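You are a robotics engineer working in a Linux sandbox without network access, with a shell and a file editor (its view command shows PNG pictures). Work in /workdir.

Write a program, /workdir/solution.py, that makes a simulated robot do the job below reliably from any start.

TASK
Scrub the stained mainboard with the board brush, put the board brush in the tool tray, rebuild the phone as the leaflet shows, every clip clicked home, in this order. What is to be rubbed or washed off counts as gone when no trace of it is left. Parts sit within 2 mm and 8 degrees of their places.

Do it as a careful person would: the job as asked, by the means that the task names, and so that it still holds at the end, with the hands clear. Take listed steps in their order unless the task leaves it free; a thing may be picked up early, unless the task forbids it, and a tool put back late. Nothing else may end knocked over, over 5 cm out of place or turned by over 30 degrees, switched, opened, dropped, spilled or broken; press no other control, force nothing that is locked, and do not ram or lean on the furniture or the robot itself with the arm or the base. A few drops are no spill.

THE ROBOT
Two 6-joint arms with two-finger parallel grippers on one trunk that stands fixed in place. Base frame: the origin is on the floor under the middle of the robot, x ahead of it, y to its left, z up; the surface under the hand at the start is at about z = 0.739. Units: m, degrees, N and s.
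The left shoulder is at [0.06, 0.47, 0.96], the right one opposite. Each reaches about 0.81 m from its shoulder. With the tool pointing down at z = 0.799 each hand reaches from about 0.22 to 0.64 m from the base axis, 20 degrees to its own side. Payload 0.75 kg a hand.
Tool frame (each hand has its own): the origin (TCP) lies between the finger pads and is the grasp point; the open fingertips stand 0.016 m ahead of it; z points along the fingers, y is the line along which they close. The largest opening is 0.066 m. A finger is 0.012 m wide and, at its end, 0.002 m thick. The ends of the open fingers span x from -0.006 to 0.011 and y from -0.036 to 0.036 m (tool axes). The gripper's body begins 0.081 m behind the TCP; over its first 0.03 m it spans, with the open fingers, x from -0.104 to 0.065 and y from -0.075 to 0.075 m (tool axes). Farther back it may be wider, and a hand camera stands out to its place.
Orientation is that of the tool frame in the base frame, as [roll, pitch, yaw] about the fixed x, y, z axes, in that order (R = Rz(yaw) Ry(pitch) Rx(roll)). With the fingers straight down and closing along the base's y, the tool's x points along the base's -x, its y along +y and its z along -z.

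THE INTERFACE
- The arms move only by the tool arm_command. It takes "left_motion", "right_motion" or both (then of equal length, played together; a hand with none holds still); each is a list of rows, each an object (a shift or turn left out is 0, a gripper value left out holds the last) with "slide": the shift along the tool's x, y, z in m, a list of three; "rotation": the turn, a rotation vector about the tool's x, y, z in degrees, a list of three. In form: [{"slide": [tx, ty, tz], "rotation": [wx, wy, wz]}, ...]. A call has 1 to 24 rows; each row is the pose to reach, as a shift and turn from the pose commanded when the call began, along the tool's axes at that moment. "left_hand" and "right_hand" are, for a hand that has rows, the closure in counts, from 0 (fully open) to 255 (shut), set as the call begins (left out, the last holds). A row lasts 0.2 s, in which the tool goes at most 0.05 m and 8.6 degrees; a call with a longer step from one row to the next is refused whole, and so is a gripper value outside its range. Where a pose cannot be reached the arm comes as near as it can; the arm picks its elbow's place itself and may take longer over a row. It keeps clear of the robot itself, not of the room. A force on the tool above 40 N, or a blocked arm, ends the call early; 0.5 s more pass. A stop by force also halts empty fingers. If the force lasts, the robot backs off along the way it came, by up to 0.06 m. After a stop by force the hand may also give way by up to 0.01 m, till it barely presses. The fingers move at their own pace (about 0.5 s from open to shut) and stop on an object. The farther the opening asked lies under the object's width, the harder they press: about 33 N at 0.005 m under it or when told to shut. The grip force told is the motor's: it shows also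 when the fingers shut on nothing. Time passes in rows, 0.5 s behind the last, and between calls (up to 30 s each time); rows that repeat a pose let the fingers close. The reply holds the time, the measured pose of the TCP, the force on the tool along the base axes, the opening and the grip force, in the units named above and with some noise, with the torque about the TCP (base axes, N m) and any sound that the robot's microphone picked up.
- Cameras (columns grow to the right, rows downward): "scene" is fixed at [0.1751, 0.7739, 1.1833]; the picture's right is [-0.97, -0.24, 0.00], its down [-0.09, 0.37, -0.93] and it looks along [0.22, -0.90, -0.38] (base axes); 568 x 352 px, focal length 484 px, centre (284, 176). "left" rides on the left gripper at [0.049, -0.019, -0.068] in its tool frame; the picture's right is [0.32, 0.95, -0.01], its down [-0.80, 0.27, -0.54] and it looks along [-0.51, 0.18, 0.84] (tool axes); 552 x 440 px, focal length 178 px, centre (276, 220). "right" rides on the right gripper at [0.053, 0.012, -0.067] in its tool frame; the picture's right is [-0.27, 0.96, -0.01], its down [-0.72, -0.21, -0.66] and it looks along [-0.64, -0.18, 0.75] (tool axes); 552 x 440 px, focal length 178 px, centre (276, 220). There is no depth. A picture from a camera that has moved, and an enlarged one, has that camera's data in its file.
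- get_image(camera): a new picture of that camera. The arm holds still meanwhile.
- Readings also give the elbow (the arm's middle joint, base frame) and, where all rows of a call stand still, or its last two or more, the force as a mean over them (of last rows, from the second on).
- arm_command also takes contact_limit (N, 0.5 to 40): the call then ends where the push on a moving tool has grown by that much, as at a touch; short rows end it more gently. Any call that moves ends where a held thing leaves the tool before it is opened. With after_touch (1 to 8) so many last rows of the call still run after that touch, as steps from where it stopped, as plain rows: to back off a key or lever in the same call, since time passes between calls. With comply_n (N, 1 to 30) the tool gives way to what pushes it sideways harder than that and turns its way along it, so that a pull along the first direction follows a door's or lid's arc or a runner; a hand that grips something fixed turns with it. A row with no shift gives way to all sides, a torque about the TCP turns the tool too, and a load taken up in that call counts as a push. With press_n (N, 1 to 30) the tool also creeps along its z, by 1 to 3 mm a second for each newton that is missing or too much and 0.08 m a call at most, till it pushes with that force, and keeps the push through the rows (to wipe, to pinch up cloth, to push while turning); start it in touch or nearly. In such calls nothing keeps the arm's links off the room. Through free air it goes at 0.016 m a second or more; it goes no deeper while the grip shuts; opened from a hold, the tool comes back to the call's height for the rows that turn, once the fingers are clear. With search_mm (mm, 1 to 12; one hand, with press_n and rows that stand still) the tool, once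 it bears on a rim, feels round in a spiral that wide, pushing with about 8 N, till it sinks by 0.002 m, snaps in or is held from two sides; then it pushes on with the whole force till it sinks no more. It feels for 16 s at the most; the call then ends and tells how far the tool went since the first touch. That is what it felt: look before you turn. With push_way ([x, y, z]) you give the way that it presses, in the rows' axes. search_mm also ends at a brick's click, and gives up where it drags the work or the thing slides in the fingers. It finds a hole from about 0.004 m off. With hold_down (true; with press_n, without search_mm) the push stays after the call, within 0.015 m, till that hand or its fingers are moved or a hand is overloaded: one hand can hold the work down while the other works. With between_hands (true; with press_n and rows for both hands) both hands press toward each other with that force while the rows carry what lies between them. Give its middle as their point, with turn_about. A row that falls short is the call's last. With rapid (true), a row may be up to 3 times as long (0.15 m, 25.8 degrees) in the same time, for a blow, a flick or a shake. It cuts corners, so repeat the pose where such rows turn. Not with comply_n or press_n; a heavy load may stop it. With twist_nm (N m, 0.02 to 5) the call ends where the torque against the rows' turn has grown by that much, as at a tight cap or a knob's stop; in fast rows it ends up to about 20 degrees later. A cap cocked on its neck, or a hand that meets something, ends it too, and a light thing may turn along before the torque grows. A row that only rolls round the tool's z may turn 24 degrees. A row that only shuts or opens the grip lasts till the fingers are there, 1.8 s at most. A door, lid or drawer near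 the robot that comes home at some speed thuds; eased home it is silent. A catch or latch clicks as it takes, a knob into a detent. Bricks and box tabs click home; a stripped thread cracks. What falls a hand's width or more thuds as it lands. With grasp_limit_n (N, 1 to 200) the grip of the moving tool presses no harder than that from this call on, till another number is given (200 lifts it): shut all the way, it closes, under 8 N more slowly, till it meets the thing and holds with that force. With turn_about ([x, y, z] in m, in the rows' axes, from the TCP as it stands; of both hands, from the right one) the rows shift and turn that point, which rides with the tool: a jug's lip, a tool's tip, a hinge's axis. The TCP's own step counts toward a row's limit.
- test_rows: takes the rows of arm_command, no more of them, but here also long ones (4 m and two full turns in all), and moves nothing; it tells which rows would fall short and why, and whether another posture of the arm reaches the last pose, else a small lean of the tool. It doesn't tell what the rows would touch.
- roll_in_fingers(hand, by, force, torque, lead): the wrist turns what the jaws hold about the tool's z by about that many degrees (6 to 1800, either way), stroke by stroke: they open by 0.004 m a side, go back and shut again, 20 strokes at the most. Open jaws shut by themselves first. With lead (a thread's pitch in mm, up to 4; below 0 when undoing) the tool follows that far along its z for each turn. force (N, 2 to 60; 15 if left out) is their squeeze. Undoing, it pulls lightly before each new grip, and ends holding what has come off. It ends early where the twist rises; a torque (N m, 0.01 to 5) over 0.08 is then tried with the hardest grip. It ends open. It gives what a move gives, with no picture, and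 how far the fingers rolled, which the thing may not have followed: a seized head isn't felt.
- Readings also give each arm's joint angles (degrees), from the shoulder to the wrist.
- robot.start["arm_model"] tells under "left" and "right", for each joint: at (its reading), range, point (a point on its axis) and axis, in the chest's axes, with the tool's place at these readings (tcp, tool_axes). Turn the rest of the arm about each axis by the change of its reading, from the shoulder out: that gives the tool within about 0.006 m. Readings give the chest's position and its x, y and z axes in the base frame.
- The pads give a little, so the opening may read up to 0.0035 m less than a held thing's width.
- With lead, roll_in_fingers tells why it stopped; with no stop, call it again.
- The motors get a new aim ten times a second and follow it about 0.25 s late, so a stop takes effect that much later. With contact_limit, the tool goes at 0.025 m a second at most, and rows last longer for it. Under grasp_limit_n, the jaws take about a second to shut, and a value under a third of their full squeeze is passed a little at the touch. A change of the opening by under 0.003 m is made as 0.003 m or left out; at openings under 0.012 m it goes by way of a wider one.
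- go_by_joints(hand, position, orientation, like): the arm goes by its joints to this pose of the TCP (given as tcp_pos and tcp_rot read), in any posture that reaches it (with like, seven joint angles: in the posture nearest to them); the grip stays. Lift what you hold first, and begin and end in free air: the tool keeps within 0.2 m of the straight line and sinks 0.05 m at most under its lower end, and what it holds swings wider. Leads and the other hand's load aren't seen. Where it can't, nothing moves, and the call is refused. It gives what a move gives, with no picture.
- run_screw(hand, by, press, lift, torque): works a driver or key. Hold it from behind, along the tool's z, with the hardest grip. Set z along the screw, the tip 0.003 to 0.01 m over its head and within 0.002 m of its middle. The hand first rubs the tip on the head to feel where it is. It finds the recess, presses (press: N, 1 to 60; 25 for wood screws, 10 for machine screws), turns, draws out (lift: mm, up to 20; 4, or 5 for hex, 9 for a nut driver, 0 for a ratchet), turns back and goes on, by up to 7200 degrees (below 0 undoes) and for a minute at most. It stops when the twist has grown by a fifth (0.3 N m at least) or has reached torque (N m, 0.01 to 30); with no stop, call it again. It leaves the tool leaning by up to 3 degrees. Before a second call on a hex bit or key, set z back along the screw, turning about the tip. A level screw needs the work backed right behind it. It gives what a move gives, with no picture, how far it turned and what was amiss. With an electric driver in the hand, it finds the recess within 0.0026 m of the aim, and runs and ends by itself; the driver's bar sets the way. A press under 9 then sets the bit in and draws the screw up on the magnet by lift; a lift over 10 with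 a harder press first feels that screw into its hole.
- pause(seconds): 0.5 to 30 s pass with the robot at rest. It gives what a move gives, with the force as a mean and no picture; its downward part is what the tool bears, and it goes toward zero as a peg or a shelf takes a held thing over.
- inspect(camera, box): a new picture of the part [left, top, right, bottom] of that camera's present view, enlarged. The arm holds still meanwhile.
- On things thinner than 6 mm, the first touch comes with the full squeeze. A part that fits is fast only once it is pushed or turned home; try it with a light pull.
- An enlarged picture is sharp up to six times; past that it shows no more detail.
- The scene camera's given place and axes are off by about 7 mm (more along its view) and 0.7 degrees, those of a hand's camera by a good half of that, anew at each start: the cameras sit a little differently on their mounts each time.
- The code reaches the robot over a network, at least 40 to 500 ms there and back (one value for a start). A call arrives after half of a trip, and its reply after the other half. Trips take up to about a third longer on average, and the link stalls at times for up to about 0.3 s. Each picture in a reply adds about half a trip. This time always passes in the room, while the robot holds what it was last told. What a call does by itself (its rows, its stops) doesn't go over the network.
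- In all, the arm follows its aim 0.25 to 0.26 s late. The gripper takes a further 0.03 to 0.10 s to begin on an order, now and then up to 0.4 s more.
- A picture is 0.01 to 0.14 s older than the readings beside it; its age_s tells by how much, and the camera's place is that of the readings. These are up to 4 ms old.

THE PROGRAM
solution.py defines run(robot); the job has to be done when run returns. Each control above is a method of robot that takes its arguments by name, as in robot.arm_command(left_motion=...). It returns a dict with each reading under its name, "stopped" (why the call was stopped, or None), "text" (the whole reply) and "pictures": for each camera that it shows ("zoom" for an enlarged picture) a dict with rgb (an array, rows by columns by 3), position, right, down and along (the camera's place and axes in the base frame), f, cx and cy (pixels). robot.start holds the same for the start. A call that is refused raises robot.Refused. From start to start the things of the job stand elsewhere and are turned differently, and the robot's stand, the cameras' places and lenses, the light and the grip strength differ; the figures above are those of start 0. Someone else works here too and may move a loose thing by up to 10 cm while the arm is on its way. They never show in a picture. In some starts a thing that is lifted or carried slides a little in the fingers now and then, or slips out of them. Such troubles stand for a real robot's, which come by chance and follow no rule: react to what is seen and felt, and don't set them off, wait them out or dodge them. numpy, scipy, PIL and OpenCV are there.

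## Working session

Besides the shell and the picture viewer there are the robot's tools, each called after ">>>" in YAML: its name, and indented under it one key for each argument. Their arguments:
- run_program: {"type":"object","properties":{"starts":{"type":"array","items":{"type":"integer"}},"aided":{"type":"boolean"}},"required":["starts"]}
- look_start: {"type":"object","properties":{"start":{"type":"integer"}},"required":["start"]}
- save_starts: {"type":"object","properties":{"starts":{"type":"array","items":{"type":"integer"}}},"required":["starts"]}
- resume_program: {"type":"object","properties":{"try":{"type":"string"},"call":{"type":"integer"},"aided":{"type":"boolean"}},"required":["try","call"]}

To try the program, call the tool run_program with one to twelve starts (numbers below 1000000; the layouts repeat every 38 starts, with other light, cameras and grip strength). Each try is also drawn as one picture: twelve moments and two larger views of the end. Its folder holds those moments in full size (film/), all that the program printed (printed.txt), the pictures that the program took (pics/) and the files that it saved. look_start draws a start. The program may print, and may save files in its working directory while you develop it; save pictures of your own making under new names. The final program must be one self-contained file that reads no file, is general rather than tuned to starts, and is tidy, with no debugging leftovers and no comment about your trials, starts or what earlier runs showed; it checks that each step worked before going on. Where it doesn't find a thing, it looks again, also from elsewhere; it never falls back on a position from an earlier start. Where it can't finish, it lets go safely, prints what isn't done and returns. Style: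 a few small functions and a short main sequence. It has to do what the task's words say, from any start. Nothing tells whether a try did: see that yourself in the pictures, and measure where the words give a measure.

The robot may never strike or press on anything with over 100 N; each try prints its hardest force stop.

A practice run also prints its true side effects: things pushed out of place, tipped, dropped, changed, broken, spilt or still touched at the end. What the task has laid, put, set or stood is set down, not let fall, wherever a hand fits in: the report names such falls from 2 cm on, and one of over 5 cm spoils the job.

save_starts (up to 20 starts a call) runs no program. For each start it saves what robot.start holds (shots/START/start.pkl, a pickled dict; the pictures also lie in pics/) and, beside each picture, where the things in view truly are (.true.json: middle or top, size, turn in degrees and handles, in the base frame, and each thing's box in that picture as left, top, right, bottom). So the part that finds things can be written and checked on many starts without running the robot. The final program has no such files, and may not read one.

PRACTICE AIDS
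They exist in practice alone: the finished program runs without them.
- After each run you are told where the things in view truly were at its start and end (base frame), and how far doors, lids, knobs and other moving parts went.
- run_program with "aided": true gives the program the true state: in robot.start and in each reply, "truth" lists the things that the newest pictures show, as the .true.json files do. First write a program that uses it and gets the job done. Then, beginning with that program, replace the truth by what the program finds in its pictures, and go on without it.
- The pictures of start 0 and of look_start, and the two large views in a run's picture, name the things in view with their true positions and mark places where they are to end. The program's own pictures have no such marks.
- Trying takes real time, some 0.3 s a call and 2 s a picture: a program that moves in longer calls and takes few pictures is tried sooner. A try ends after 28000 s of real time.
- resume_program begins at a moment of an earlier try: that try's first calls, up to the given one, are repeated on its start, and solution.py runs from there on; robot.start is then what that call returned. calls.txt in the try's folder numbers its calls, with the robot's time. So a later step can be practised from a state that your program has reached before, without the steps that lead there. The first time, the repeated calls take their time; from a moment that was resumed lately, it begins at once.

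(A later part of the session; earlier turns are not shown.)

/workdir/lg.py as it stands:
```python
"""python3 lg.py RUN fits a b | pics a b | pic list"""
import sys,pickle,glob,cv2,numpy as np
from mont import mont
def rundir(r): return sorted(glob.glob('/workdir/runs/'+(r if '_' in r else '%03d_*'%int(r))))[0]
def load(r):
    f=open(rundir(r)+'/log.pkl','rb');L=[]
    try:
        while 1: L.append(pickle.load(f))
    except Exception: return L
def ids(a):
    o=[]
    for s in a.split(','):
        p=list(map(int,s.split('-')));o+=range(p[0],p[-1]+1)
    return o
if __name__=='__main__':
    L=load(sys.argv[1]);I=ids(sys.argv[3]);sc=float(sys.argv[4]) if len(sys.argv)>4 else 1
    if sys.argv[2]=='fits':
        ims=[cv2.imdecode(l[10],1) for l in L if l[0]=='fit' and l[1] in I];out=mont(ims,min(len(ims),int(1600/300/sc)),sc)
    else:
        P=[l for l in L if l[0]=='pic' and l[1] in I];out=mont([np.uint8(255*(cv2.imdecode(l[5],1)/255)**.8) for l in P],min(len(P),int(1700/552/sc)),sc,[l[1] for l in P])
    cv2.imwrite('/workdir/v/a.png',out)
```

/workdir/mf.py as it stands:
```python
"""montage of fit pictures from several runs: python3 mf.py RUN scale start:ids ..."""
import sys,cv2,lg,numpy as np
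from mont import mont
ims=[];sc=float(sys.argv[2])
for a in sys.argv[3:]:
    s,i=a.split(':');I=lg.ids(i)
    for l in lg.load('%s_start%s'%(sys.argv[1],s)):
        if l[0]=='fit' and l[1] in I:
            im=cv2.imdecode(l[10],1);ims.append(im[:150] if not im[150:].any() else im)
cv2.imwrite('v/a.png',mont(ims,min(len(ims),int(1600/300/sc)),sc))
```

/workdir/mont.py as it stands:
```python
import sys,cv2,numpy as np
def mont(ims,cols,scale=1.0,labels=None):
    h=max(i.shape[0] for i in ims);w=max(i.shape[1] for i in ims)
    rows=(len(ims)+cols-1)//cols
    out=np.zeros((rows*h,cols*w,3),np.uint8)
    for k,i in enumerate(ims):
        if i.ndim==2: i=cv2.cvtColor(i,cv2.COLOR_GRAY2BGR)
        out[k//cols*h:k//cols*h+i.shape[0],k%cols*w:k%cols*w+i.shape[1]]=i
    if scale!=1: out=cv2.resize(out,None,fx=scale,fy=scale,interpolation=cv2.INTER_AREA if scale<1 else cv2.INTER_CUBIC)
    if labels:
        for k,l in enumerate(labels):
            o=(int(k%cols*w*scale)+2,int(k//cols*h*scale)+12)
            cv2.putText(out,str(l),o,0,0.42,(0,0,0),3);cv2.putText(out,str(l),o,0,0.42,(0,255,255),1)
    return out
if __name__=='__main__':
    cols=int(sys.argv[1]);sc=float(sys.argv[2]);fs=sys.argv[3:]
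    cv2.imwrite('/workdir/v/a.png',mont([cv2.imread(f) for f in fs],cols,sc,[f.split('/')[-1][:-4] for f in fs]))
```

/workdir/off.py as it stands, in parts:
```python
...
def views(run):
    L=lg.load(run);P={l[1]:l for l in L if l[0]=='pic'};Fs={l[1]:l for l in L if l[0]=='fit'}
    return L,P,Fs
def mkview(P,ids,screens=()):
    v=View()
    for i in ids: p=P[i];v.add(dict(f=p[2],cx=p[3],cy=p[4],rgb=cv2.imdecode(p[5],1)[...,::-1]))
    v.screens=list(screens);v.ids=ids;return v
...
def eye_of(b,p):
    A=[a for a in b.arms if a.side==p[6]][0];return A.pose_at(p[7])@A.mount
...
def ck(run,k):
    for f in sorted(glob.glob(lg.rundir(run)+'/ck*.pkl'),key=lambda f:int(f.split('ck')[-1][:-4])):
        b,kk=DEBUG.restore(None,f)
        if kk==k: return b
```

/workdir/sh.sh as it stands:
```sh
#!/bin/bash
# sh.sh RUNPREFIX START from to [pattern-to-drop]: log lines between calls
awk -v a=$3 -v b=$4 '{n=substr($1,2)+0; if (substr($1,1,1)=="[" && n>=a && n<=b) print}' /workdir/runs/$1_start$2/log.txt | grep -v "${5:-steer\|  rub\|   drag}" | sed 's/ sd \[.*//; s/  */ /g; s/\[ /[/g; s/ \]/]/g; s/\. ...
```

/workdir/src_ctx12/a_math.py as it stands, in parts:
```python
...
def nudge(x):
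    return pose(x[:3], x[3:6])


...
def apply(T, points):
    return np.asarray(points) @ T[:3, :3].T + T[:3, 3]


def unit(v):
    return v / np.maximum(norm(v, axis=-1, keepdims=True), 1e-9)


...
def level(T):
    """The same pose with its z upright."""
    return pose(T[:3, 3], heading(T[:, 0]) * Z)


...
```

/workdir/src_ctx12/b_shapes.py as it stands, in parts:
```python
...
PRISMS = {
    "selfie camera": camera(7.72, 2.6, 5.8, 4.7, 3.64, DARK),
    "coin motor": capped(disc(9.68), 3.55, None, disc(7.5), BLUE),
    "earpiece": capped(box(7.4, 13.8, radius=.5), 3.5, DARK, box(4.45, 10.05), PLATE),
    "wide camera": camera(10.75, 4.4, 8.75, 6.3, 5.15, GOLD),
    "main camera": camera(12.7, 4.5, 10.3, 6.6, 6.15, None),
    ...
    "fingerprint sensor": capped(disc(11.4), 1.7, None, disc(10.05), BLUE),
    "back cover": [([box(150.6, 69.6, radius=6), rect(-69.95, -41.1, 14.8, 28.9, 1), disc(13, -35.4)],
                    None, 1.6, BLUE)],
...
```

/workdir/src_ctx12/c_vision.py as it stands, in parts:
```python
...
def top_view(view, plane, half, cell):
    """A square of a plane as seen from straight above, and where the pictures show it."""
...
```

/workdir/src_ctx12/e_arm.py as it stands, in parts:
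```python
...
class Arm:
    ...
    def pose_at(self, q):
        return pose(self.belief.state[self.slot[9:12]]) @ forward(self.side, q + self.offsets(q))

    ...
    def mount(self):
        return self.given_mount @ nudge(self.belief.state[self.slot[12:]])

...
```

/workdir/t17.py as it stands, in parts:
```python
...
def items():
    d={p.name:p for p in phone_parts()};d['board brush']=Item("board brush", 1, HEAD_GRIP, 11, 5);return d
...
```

```bash
cd /workdir && for a in "129 590 750" "131 820 895" "119 870 1035" "150 555 830"; do echo "== $a"; ./sh.sh 041 $a "steer\|  rub\|   drag\|phone frame\| load \|INSPECT\|TEXT\|before\|rose" | grep -v "fit.*cover q" | sed 's/back cover//' | cut -c1-110; done
```

```text
== 129 590 750
[599] SHUT  48.1 of 49.4
[600] fit 102 r  held q 0.86 s 4.1 [-0.84 0.84 -1.02 -0.12 -0.69 1.42]
[603] fit 103 r  held q 0.86 s 2.6 [-0.12 0.28 -0.58 0.32 0.09 -0.03]
[617] fit 106 r  held q 0.84 s 1.6 [-0.23 0.16 -0.34 -0.31 0.26 0.05]
[623] fit 108 r  held q 0.79 s 4.1 [-0.63 0.22 0.07 0.1 -0.26 0.15]
[623] hover [-0.96 0.42 3.37 -0.32 -0.3 0.16] [7.4 6 -5.]
[629] fit 110 r  held q 0.70 s 8.3 [-0.82 0.75 0.27 0.1 -0.41 0.74]
[629] fit 111 r  held q 0.81 s 3.7 [-1.97 0.87 0.51 -0.13 -0.92 0.94]
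[629] hover [-2.09 1.07 4.28 -0.23 -0.89 1.] [10 8.8 -6.5]
[640] fit 113 r  held q 0.79 s 5.5 [-0.83 0.36 0.2 0.1 -0.33 0.31]
[640] hover [-0.3 0.09 3.21 -0.23 -0.66 0.18] [-3.4 -4.5 2.7]
[654] MISFIT 118  q 0.84 c 0.00 [-0.3 -1.2 0.9 0.1 0.1 0.3] [0.9 0.4 10 -0.] tilt 0
[667] touch right [0.35 0.62 0.41] height 0.14
[684] MISFIT 124  q 0.84 c 0.00 [-1.1 -0.3 1 0 0 0.] [0 0 10 -0.] tilt 0
[698] touch right [-0.7 -0.57 0.03] height -0.17
[714] MISFIT 130  q 0.84 c 0.00 [-0.4 -0.8 0.9 0 0.1 0.1] [0.9 0.5 10 1.] tilt 0
[727] touch right [-1.38 -0.55 0.2] height 0.06
[731] press [48 20 -0.] [-0.22 -0.22 -1.67] 7:-0.3/12 12:-0.5/17 17:-1.6/22C 22:-1.7/27C
[745] MISFIT 136  q 0.85 c 0.00 [-1.1 -0.8 -0 0.1 0.1 -0.1] [0 0 8 1.] tilt 0
[745] END  [0 0 8 1.] tilt 0
[745] CHECKPOINT 15 bezel cpu 89
== 131 820 895
[821] FEEL  -0.64 lean 15 left [0.9 -1.7 13.6]
[824] SHUT  31.4 of 33.4
[825] fit 130 l  held q 0.66 s 1.1 [-0.31 0.3 -0.07 -0.56 0.22 0.34]
[828] fit 131 l  held q 0.79 s 5.0 [-0.03 -0.93 0.27 0.84 -0.1 0.]
[840] fit 134 l  held q 0.80 s 10.4 [-0.35 0.74 0.87 1.4 -0.59 0.59]
[840] fit 135 l  held q 0.81 s 2.3 [-0.36 0.82 0.87 1.41 -0.56 0.69]
[846] fit 137 l  held q 0.81 s 2.0 [0.04 -0.31 0.05 -0.25 0.21 -0.05]
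[846] hover [-0.1 -0.28 3.88 -0.02 0.22 0.13] [-3.9 3.8 -0.4]
[860] MISFIT 142  q 0.87 c 0.00 [0.5 -0.5 2.7 0.1 -0.4 -0.1] [0 0 9 1.] tilt 0
[873] touch left [-0.57 -0.49 2.05] height 1.82
[877] press [-41 25 -1.] [-0.43 0.39 -1.71] 7:-0.4/11 12:-0.7/17 17:-1.5/21C 22:-1.7/28C
[891] MISFIT 148  q 0.87 c 0.00 [0.2 -0.7 1.4 -0.1 -0.3 -0.6] [0 0 8 0.] tilt 0
[891] END  [0 0 8 0.] tilt 0
[891] CHECKPOINT 15 bezel cpu 102
== 119 870 1035
[876] FEEL  -1.63 lean 25 left [-5.1 12.1 8.2]
[880] SHUT  48.1 of 49.4
[882] fit 138 l  held q 0.86 s 1.1 [-0.58 0.17 0.33 0.05 0.13 0.55]
[885] fit 139 l  held q 0.81 s 1.1 [-0.51 -0.05 0.29 -0.25 -0.16 0.02]
[897] fit 142 l  held q 0.76 s 2.7 [-0.87 -0.16 0.15 0.32 0.39 -0.03]
[911] fit 144 l  held q 0.75 s 13.5 [-0.08 -0.9 1.47 0.05 -1.14 -0.83]
[911] fit 145 l  held q 0.76 s 2.9 [-0.03 -0.94 1.49 0.12 -1.16 -0.86]
[911] hover [0.29 -1.21 3.39 0.57 -1.14 -0.79] [-2.3 1.6 2.8]
[918] fit 147 l  held q 0.77 s 1.6 [-0.33 -0.09 0.37 0 -0.22 -0.02]
[918] hover [-0.66 0.12 1.61 0.09 -0.23 -0.05] [-11 11.3 3.]
[932] MISFIT 152  q 0.84 c 0.00 [-0.4 0.2 2 -0 -0.4 -0.] [0 0 9 0.] tilt 0
[947] touch right [0.49 0.45 -3.82] height -4.04
[960] MISFIT 158  q 0.82 c 0.00 [6.8 -6.6 -3.5 -0.4 -0.4 -1.8] [0 0 9 -1.] tilt 0
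[975] touch right [-0.74 -0.12 -4.42] height -4.37
[988] MISFIT 164  q 0.81 c 0.00 [2.9 -4.4 -4.6 -0.8 -0 -1.6] [0 0 9 -2.] tilt 0
[988] TROUBLE the  is not at its seat
[1004] plan  left direct [-49 35 0.] [-47 35 -0.] 49.4 cost 13.6
[1025] FEEL  -5.39 lean 35 left [-7.7 8.6 10.8]
[1032] SHUT  48.1 of 49.4
[1033] fit 170 l  held q 0.73 s 2.4 [-1.12 0.02 0.74 -0.03 0.07 0.54]
== 150 555 830
[560] SHUT  48.1 of 49.4
[561] fit 98 r  held q 0.81 s 4.6 [0.18 -0.18 1.34 -0.25 -0.26 0.16]
[591] CHANGES [29.99 28.67 24.42 4.72]
[798] plan  right STOP [-250 -20 0.] [-168 -20 0.] 33.4 cost 7.8
[820] FEEL  -1.43 lean -20 right [-1.2 -1 14.7]
[823] SHUT  31.7 of 33.4
[824] fit 119 r  held q 0.89 s 1.8 [-0.51 0.7 0.18 0.09 0.49 -0.15]
[827] TROUBLE stopped in row 18 (right hand): the held thing left the tool; the commanded pose is now the meas
```

```bash
cd /workdir && ./sh.sh 041 150 545 800 | grep -v "fit.*cover q" | sed 's/back cover//' | cut -c1-130 | head -24; ./sh.sh 041 131 635 800 | grep -v "fit.*cover q\|rose\|before" | sed 's/back cover//' | cut -c1-130 | head -24;  timeout 100 python3 -u mf.py 041 1.3 150:99,100 131:114,115
```

```text
[559] before [0.22 -0.31 0.01 0.21 0.43 0.23] low -1.82 [-1.6 0.2 3.1]
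[560] SHUT  48.1 of 49.4
[561] fit 98 r  held q 0.81 s 4.6 [0.18 -0.18 1.34 -0.25 -0.26 0.16]
[562] rose 22.4
[581] INSPECT 99  h126 score 0.41 like 0.25 [336.6 128 4.7] off 12 tilt 21 yaw 112 true [387 -379.] 33 5.0
[591] CHANGES [29.99 28.67 24.42 4.72]
[600] INSPECT 100  h126 score 0.47 like 0.22 [611.1 76.5 -1.8] off 31 tilt 9 yaw -79 true [382 -375.] 0 19.0
[606] INSPECT 101  h126 score 0.34 like 0.18 [589.3 229 -13.4] off 43 tilt 12 yaw 2 true [382 -375.] 0 19.0
[612] INSPECT 102  h126 score 0.43 like 0.23 [251.1 144 23.6] off 42 tilt 38 yaw -82 true [382 -375.] 0 19.0
[621] INSPECT 103  h126 score 0.57 like 0.21 [581.8 -201.9 1.5] off 37 tilt 3 yaw 4 true [382 -375.] 0 19.0
[637] INSPECT 104  h280 score 0.88 like 0.33 [332.3 -40.9 6.] off 25 tilt 5 yaw 102 true [382 -375.] 0 19.0
[643] INSPECT 105  h126 score 0.87 like 0.38 [337.9 -46.4 5.7] off 8 tilt 6 yaw -78 true [382 -375.] 0 19.0
[649] INSPECT 106  h280 score 0.44 like 0.25 [325.2 168.5 13.] off 24 tilt 21 yaw 105 true [382 -375.] 0 19.0
[662] INSPECT 107  h280 score 0.53 like 0.17 [209 3.3 -5.4] off 20 tilt 6 yaw -80 true [382 -375.] 0 19.0
[668] INSPECT 108  h280 score 0.57 like 0.22 [189.6 79.6 37.5] off 34 tilt 21 yaw -84 true [382 -375.] 0 19.0
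[761] INSPECT 109  h280 score 0.82 like 0.38 [359.8 -141.2 -7.3] off 7 tilt 5 yaw -78 true [382 -375.] 0 19.0
[767] INSPECT 110  h280 score 0.85 like 0.45 [712.9 -23.6 17.7] off 5 tilt 27 yaw -83 true [382 -375.] 0 19.0
[773] INSPECT 111  h280 score 1.00 like 0.39 [336.8 -43.7 2.8] off 3 tilt 1 yaw 102 true [382 -375.] 0 19.0
[779] INSPECT 112  h126 score 0.88 like 0.33 [333.5 -38.8 10.5] off 6 tilt 1 yaw 102 true [382 -375.] 0 19.0
[785] INSPECT 113  h280 score 0.89 like 0.44 [402.8 -368.7 0.2] off 27 tilt 6 yaw 19 true [382 -375.] 0 19.0
[791] INSPECT 114  h126 score 1.47 like 0.59 [376.5 -378.2 -0.4] off 28 tilt 1 yaw 20 true [382 -375.] 0 19.0
[798] plan  right STOP [-250 -20 0.] [-168 -20 0.] 33.4 cost 7.8
[639] SHUT  31.8 of 33.4
[641] fit 106 r  held q 0.80 s 5.0 [-0.46 1.91 -0.66 0 -0.18 -0.51]
[653] INSPECT 107  h126 score 1.72 like 0.83 [389.5 29.2 0.8] off 1 tilt 0 yaw 104 true [390 32.] 0 104.0
[660] plan  right STOP [-256 5 0.] [-59 5 0.] 49.4 cost 7.4
[678] FEEL  -2.15 lean 5 right [6.8 8.3 10.9]
[681] SHUT  48.1 of 49.4
[683] fit 112 r  held q 0.87 s 3.6 [0.03 -0.34 1.19 0.17 -0.15 0.07]
[695] INSPECT 113  h126 score 1.39 like 0.51 [414 -54.7 10.3] off 2 tilt 20 yaw -60 true [415 -52.] 19 -59.0
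[702] plan  left STOP [-150 -5 0.] [-119 -5 0.] 33.4 cost 1.1
[727] TROUBLE the  is not where it was
[736] INSPECT 118  h126 score 0.40 like 0.22 [428.5 -25 28.3] off 33 tilt 9 yaw -36 true [452 -37.] 17 -46.0
[741] CHANGES [20.86]
[750] INSPECT 119  h126 score 1.32 like 0.47 [450.6 -40.4 21.5] off 18 tilt 16 yaw -47 true [452 -37.] 17 -46.0
[757] plan  left STOP [-45 10 0.] [-79 10 0.] 49.4 cost 1.0
[789] SHUT  19.2 of 49.4
[791] fit 124 l  held q 0.29 s 7.0 [1.63 -2.15 -0.12 3.23 3.23 -1.73]
[793] TEXT ['stopped in row 17 (left hand): the held thing left the tool; the commanded pose is now the measured one']
[793] TROUBLE stopped in row 17 (left hand): the held thing left the tool; the commanded pose is now the measured one
```

View /workdir/v/a.png

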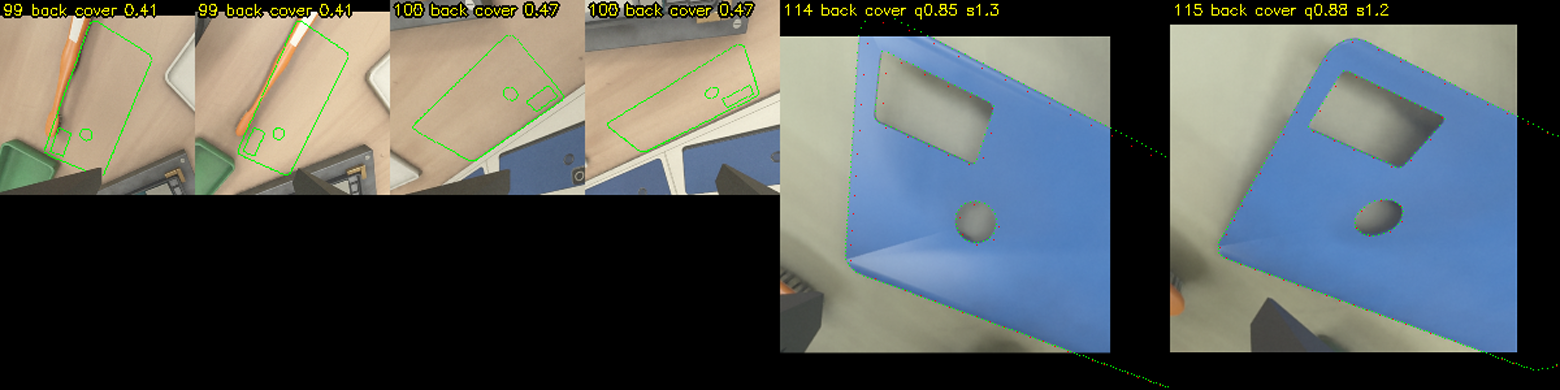

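```bash
cd /workdir && grep -n "def move" -A8 src/z_debug.py | cut -c1-240; cat t20.py; timeout 60 python3 t20.py 041_start150 560-576 | cut -c1-150; timeout 60 python3 t20.py 041_start131 681-692 | cut -c1-150; ls runs/041_start131/*.png | head; ls runs/041_start150/*.png
```

```text
110:    def move(c, arm):
111-        r = arm.reply
112-        c.keep('move', c.calls, arm.side, arm.command, arm.q, arm.force, arm.tool, r['time_s'], r[arm.side + '_moment'], arm.opening, arm.squeeze); c.time = r['time_s']
113-        extra = [l for l in r['text'].split('\n') if not re.match(r'(time_s|left_|right_|chest|stops so far|left joints allow|right joints allow)', l) and l.strip()]
114-        if r['stopped'] or extra: c.say('  TEXT', extra)
115-
116-    @classmethod
117-    def steer(c, arm, attempt, miss, n):
118-        if attempt == 0: c.trail = []
"""moves: tip relative to first (radial, tangential, z), lead, force"""
from off import *
import sys
L=lg.load(sys.argv[1]);I=lg.ids(sys.argv[2]);p0=None;last=-9
for l in L:
    if l[0]=='move' and l[1] in I:
        _,n,side,cmd,q,F,T,t,M,o,sq=l;tip=apply(T,TIP)
        if n>last+6: p0=tip;u=spin(heading(tip-SHOULDER[side])*Z)[:3,:3];print('--',side,np.round(tip,1),np.round(hand_angles(T)),np.round(q))
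        last=n
        print(n,*['%.1f'%v for v in (tip-p0)@u],'| lead',*['%.1f'%v for v in cmd-q],'| F',*['%.0f'%v for v in F@u],'| %.1f'%o)
-- right [ 612.1 -244.3  757. ] [83. 14.  0.] [ 18.  60.  48.  16.  66. -69.]
560 0.0 0.0 0.0 | lead -0.0 -1.6 -0.6 0.1 -0.2 0.0 | F -2 1 -0 | 48.1
562 2.4 -0.4 23.1 | lead 0.0 -2.5 -0.6 0.1 0.2 0.1 | F 10 -1 -6 | 48.1
563 -118.0 277.3 31.5 | lead 0.2 -0.4 -1.0 -0.4 -0.0 0.8 | F -11 -7 3 | 48.1
564 -171.5 400.5 -1.0 | lead -0.0 0.1 -0.5 -0.0 -0.5 0.2 | F -9 -9 10 | 48.1
565 -170.7 401.6 -1.2 | lead -0.0 0.0 -0.4 -0.1 -0.6 0.1 | F -8 -7 8 | 48.1
566 -170.0 402.1 -1.1 | lead 0.0 0.1 -0.2 -0.1 -0.6 0.2 | F -11 -10 10 | 48.1
567 -169.7 402.3 -1.4 | lead -0.0 0.3 -0.4 0.0 -0.4 0.1 | F -9 -8 10 | 48.1
568 -169.1 402.9 -1.3 | lead -0.0 0.4 -0.4 0.1 -0.1 0.1 | F -4 -4 10 | 48.1
569 -167.9 403.8 -1.4 | lead 0.0 0.5 -0.4 0.1 0.4 0.2 | F -6 -6 9 | 48.1
570 -164.7 406.8 -8.8 | lead -0.0 0.0 0.3 0.1 -0.3 0.3 | F -2 -1 9 | 47.2
571 -165.3 405.1 -12.1 | lead 0.1 -1.5 -0.4 0.1 -0.3 0.0 | F 3 3 -1 | 52.2
572 -166.1 405.3 5.6 | lead 0.0 -2.4 -0.7 -0.3 -0.6 -0.0 | F -1 -1 -6 | 52.0
573 -167.8 403.3 116.7 | lead -0.2 -2.2 -1.4 0.1 0.2 -0.5 | F -0 1 -5 | 52.0
576 -43.1 454.6 120.3 | lead 0.1 -0.7 -0.6 0.1 -0.3 -0.3 | F -3 7 -1 | 66.1
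-- right [411.8 -21.8 745.5] [-257.    4.   -0.] [ 50.  56.  57.   7.  62. -54.]
681 0.0 0.0 0.0 | lead -0.0 -0.2 0.1 0.0 -0.2 0.0 | F -10 0 8 | 48.1
684 -0.6 0.4 18.7 | lead -0.0 -2.5 -0.6 -0.0 -0.2 0.2 | F 8 -0 -6 | 48.1
685 -13.7 27.3 44.9 | lead 0.3 -0.7 -0.7 -0.3 -0.3 0.7 | F -17 -2 1 | 48.1
686 -15.7 32.4 9.6 | lead 0.1 -0.5 -0.1 -0.2 -0.2 0.6 | F 1 1 5 | 48.1
687 -15.5 32.5 3.5 | lead 0.0 -0.3 -0.3 -0.0 -0.1 0.1 | F -10 -1 7 | 48.1
688 -16.0 32.2 0.6 | lead 0.0 -1.7 -0.5 0.0 0.3 -0.0 | F 8 1 -2 | 52.9
689 -16.0 32.3 14.9 | lead -0.0 -2.7 -0.2 0.1 -0.5 -0.1 | F -1 1 -6 | 52.9
690 -24.9 29.3 128.9 | lead -0.1 -1.2 -0.7 0.1 -0.3 -0.3 | F -12 0 -2 | 65.9
runs/041_start131/change741.png
runs/041_start131/film.png
runs/041_start131/room169.png
runs/041_start131/room308.png
runs/041_start131/room602.png
runs/041_start131/room660.png
runs/041_start131/room702.png
runs/041_start131/room757.png
runs/041_start131/room913.png
runs/041_start150/change591.png
runs/041_start150/film.png
runs/041_start150/room1131.png
runs/041_start150/room168.png
runs/041_start150/room275.png
runs/041_start150/room533.png
runs/041_start150/room798.png
```

```bash
cd /workdir && python3 mont.py 2 2 runs/041_start150/room533.png runs/041_start131/room660.png runs/041_start118/room595.png runs/041_start128/room656.png
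```

```text
(no output)
```

View /workdir/v/a.png

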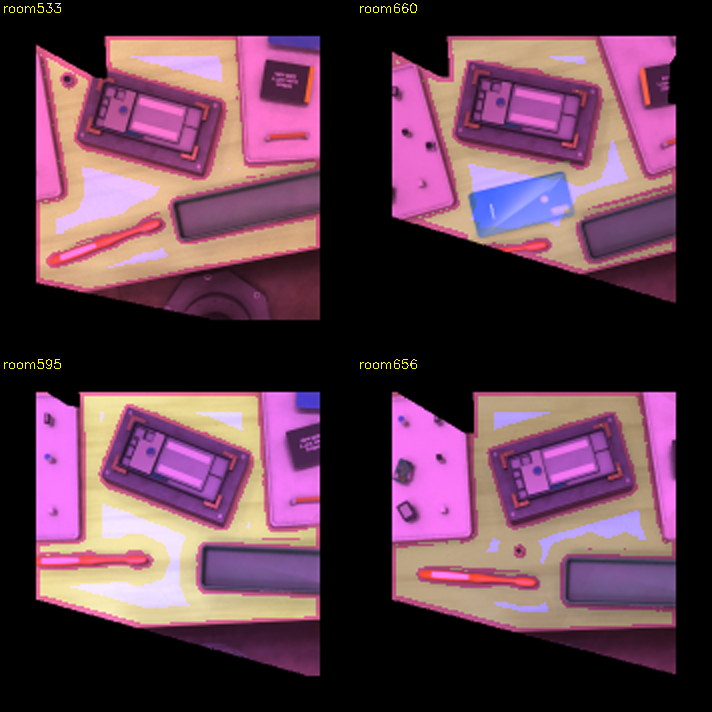

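```bash
cd /workdir && cat > t40.py <<'E'
from off import *
from mont import mont
ims=[]
for run in sys.argv[1:]:
    L,P,Fs=views(run);b=ck(run,15)
    f=[l for l in L if l[0]=='fit' and l[2]=='back cover' and len(l)>12 and l[11] in('left','right')][1]
    A=[a for a in b.arms if a.side==f[11]][0];C=level(A.pose_at(f[12])@A.mount@f[5]@nudge(f[7]))
    last=max(l[3][-1] for l in L if l[0]=='fit' and l[2]=='back cover' and len(l)>13 and l[13] is True)
    best=[]
    for i,p in P.items():
        if i>last:
            E=eye_of(b,p);s=apply(inv(E),C[:3,3]);px=s[:2]/s[2]*p[2]+[p[3],p[4]]
            if s[2]>0 and (px>60).all() and (px<[490,380]).all(): best.append((p[2]/s[2]*unit(E[:3,3]-C[:3,3])[2],i,E))
    if not best: continue
    _,i,E=max(best,key=first);im,sh=top_view(mkview(P,[i]),inv(E)@C,85,.45)
    im=np.uint8((im-12).clip(0,255))[...,::-1].copy();n=len(im)/2
    for o in PRISMS['back cover'][0][0]: cv2.polylines(im,[np.int32(o/.45+n)],True,(0,255,0),1)
    ims.append(im[80:-80])
cv2.imwrite('v/a.png',mont(ims,3,1.2))
E
timeout 120 python3 -u t40.py 041_start129 041_start131 041_start150 041_start118 040_start76 040_start86
```

```text
Traceback (most recent call last):
  File "/workdir/t40.py", line 7, in <module>
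    A=[a for a in b.arms if a.side==f[11]][0];C=level(A.pose_at(f[12])@A.mount@f[5]@nudge(f[7]))
                                                                                    ~~~~~^^^^^^
  File "/workdir/solution.py", line 33, in nudge
    return pose(x[:3], x[3:6])
  File "/workdir/solution.py", line 23, in pose
    T[:3, :3] = cv2.Rodrigues(np.radians(np.array(turn, float)))[0]
                ~~~~~~~~~~~~~^^^^^^^^^^^^^^^^^^^^^^^^^^^^^^^^^^^
cv2.error: OpenCV(4.12.0) /io/opencv/modules/calib3d/src/calibration_base.cpp:131: error: (-2:Unspecified error) in function 'void cv::Rodrigues(cv::InputArray, cv::OutputArray, cv::OutputArray)'
> Input matrix must be 1x3 or 3x1 for a rotation vector, or 3x3 for a rotation matrix:
>     '((srcSz == Size(3, 1) || srcSz == Size(1, 3)) && srccn == 1) || (srcSz == Size(1, 1) && srccn == 3) || (srcSz == Size(3, 3) && srccn == 1)'
> where
>     'srcSz' is [4 x 1]
```

View /workdir/v/a.png

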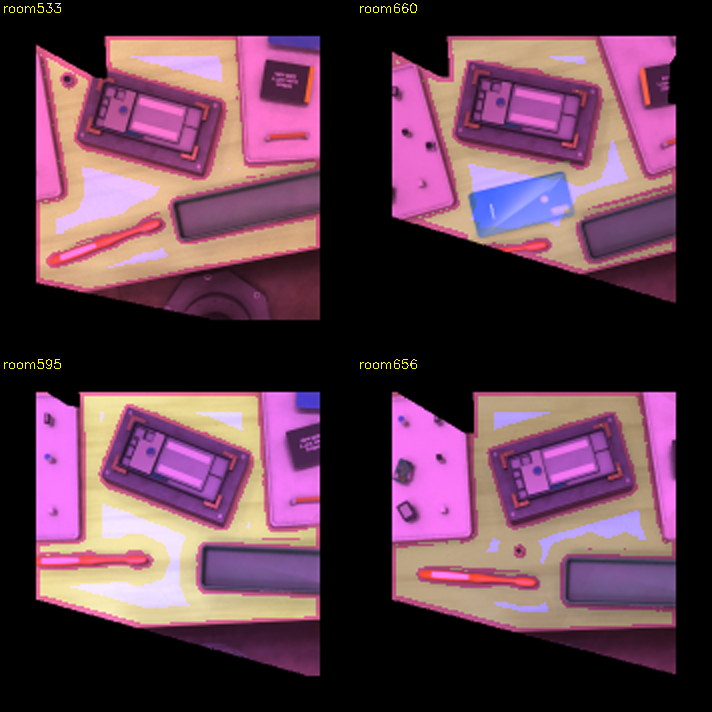

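```bash
cd /workdir && sed -i 's/nudge(f\[7\])/nudge(f[7])/; s/f=\[l for l in L if l\[0\]==.fit. and l\[2\]==.back cover. and len(l)>12 and l\[11\] in(.left.,.right.)\]/f=[l for l in L if l[0]=="fit" and l[2]=="back cover" and np.shape(l[7])==(6,)]/' t40.py && timeout 120 python3 -u t40.py 041_start129 041_start131 041_start150 041_start118 040_start76 040_start86 && echo ok
```

```text
ok
```

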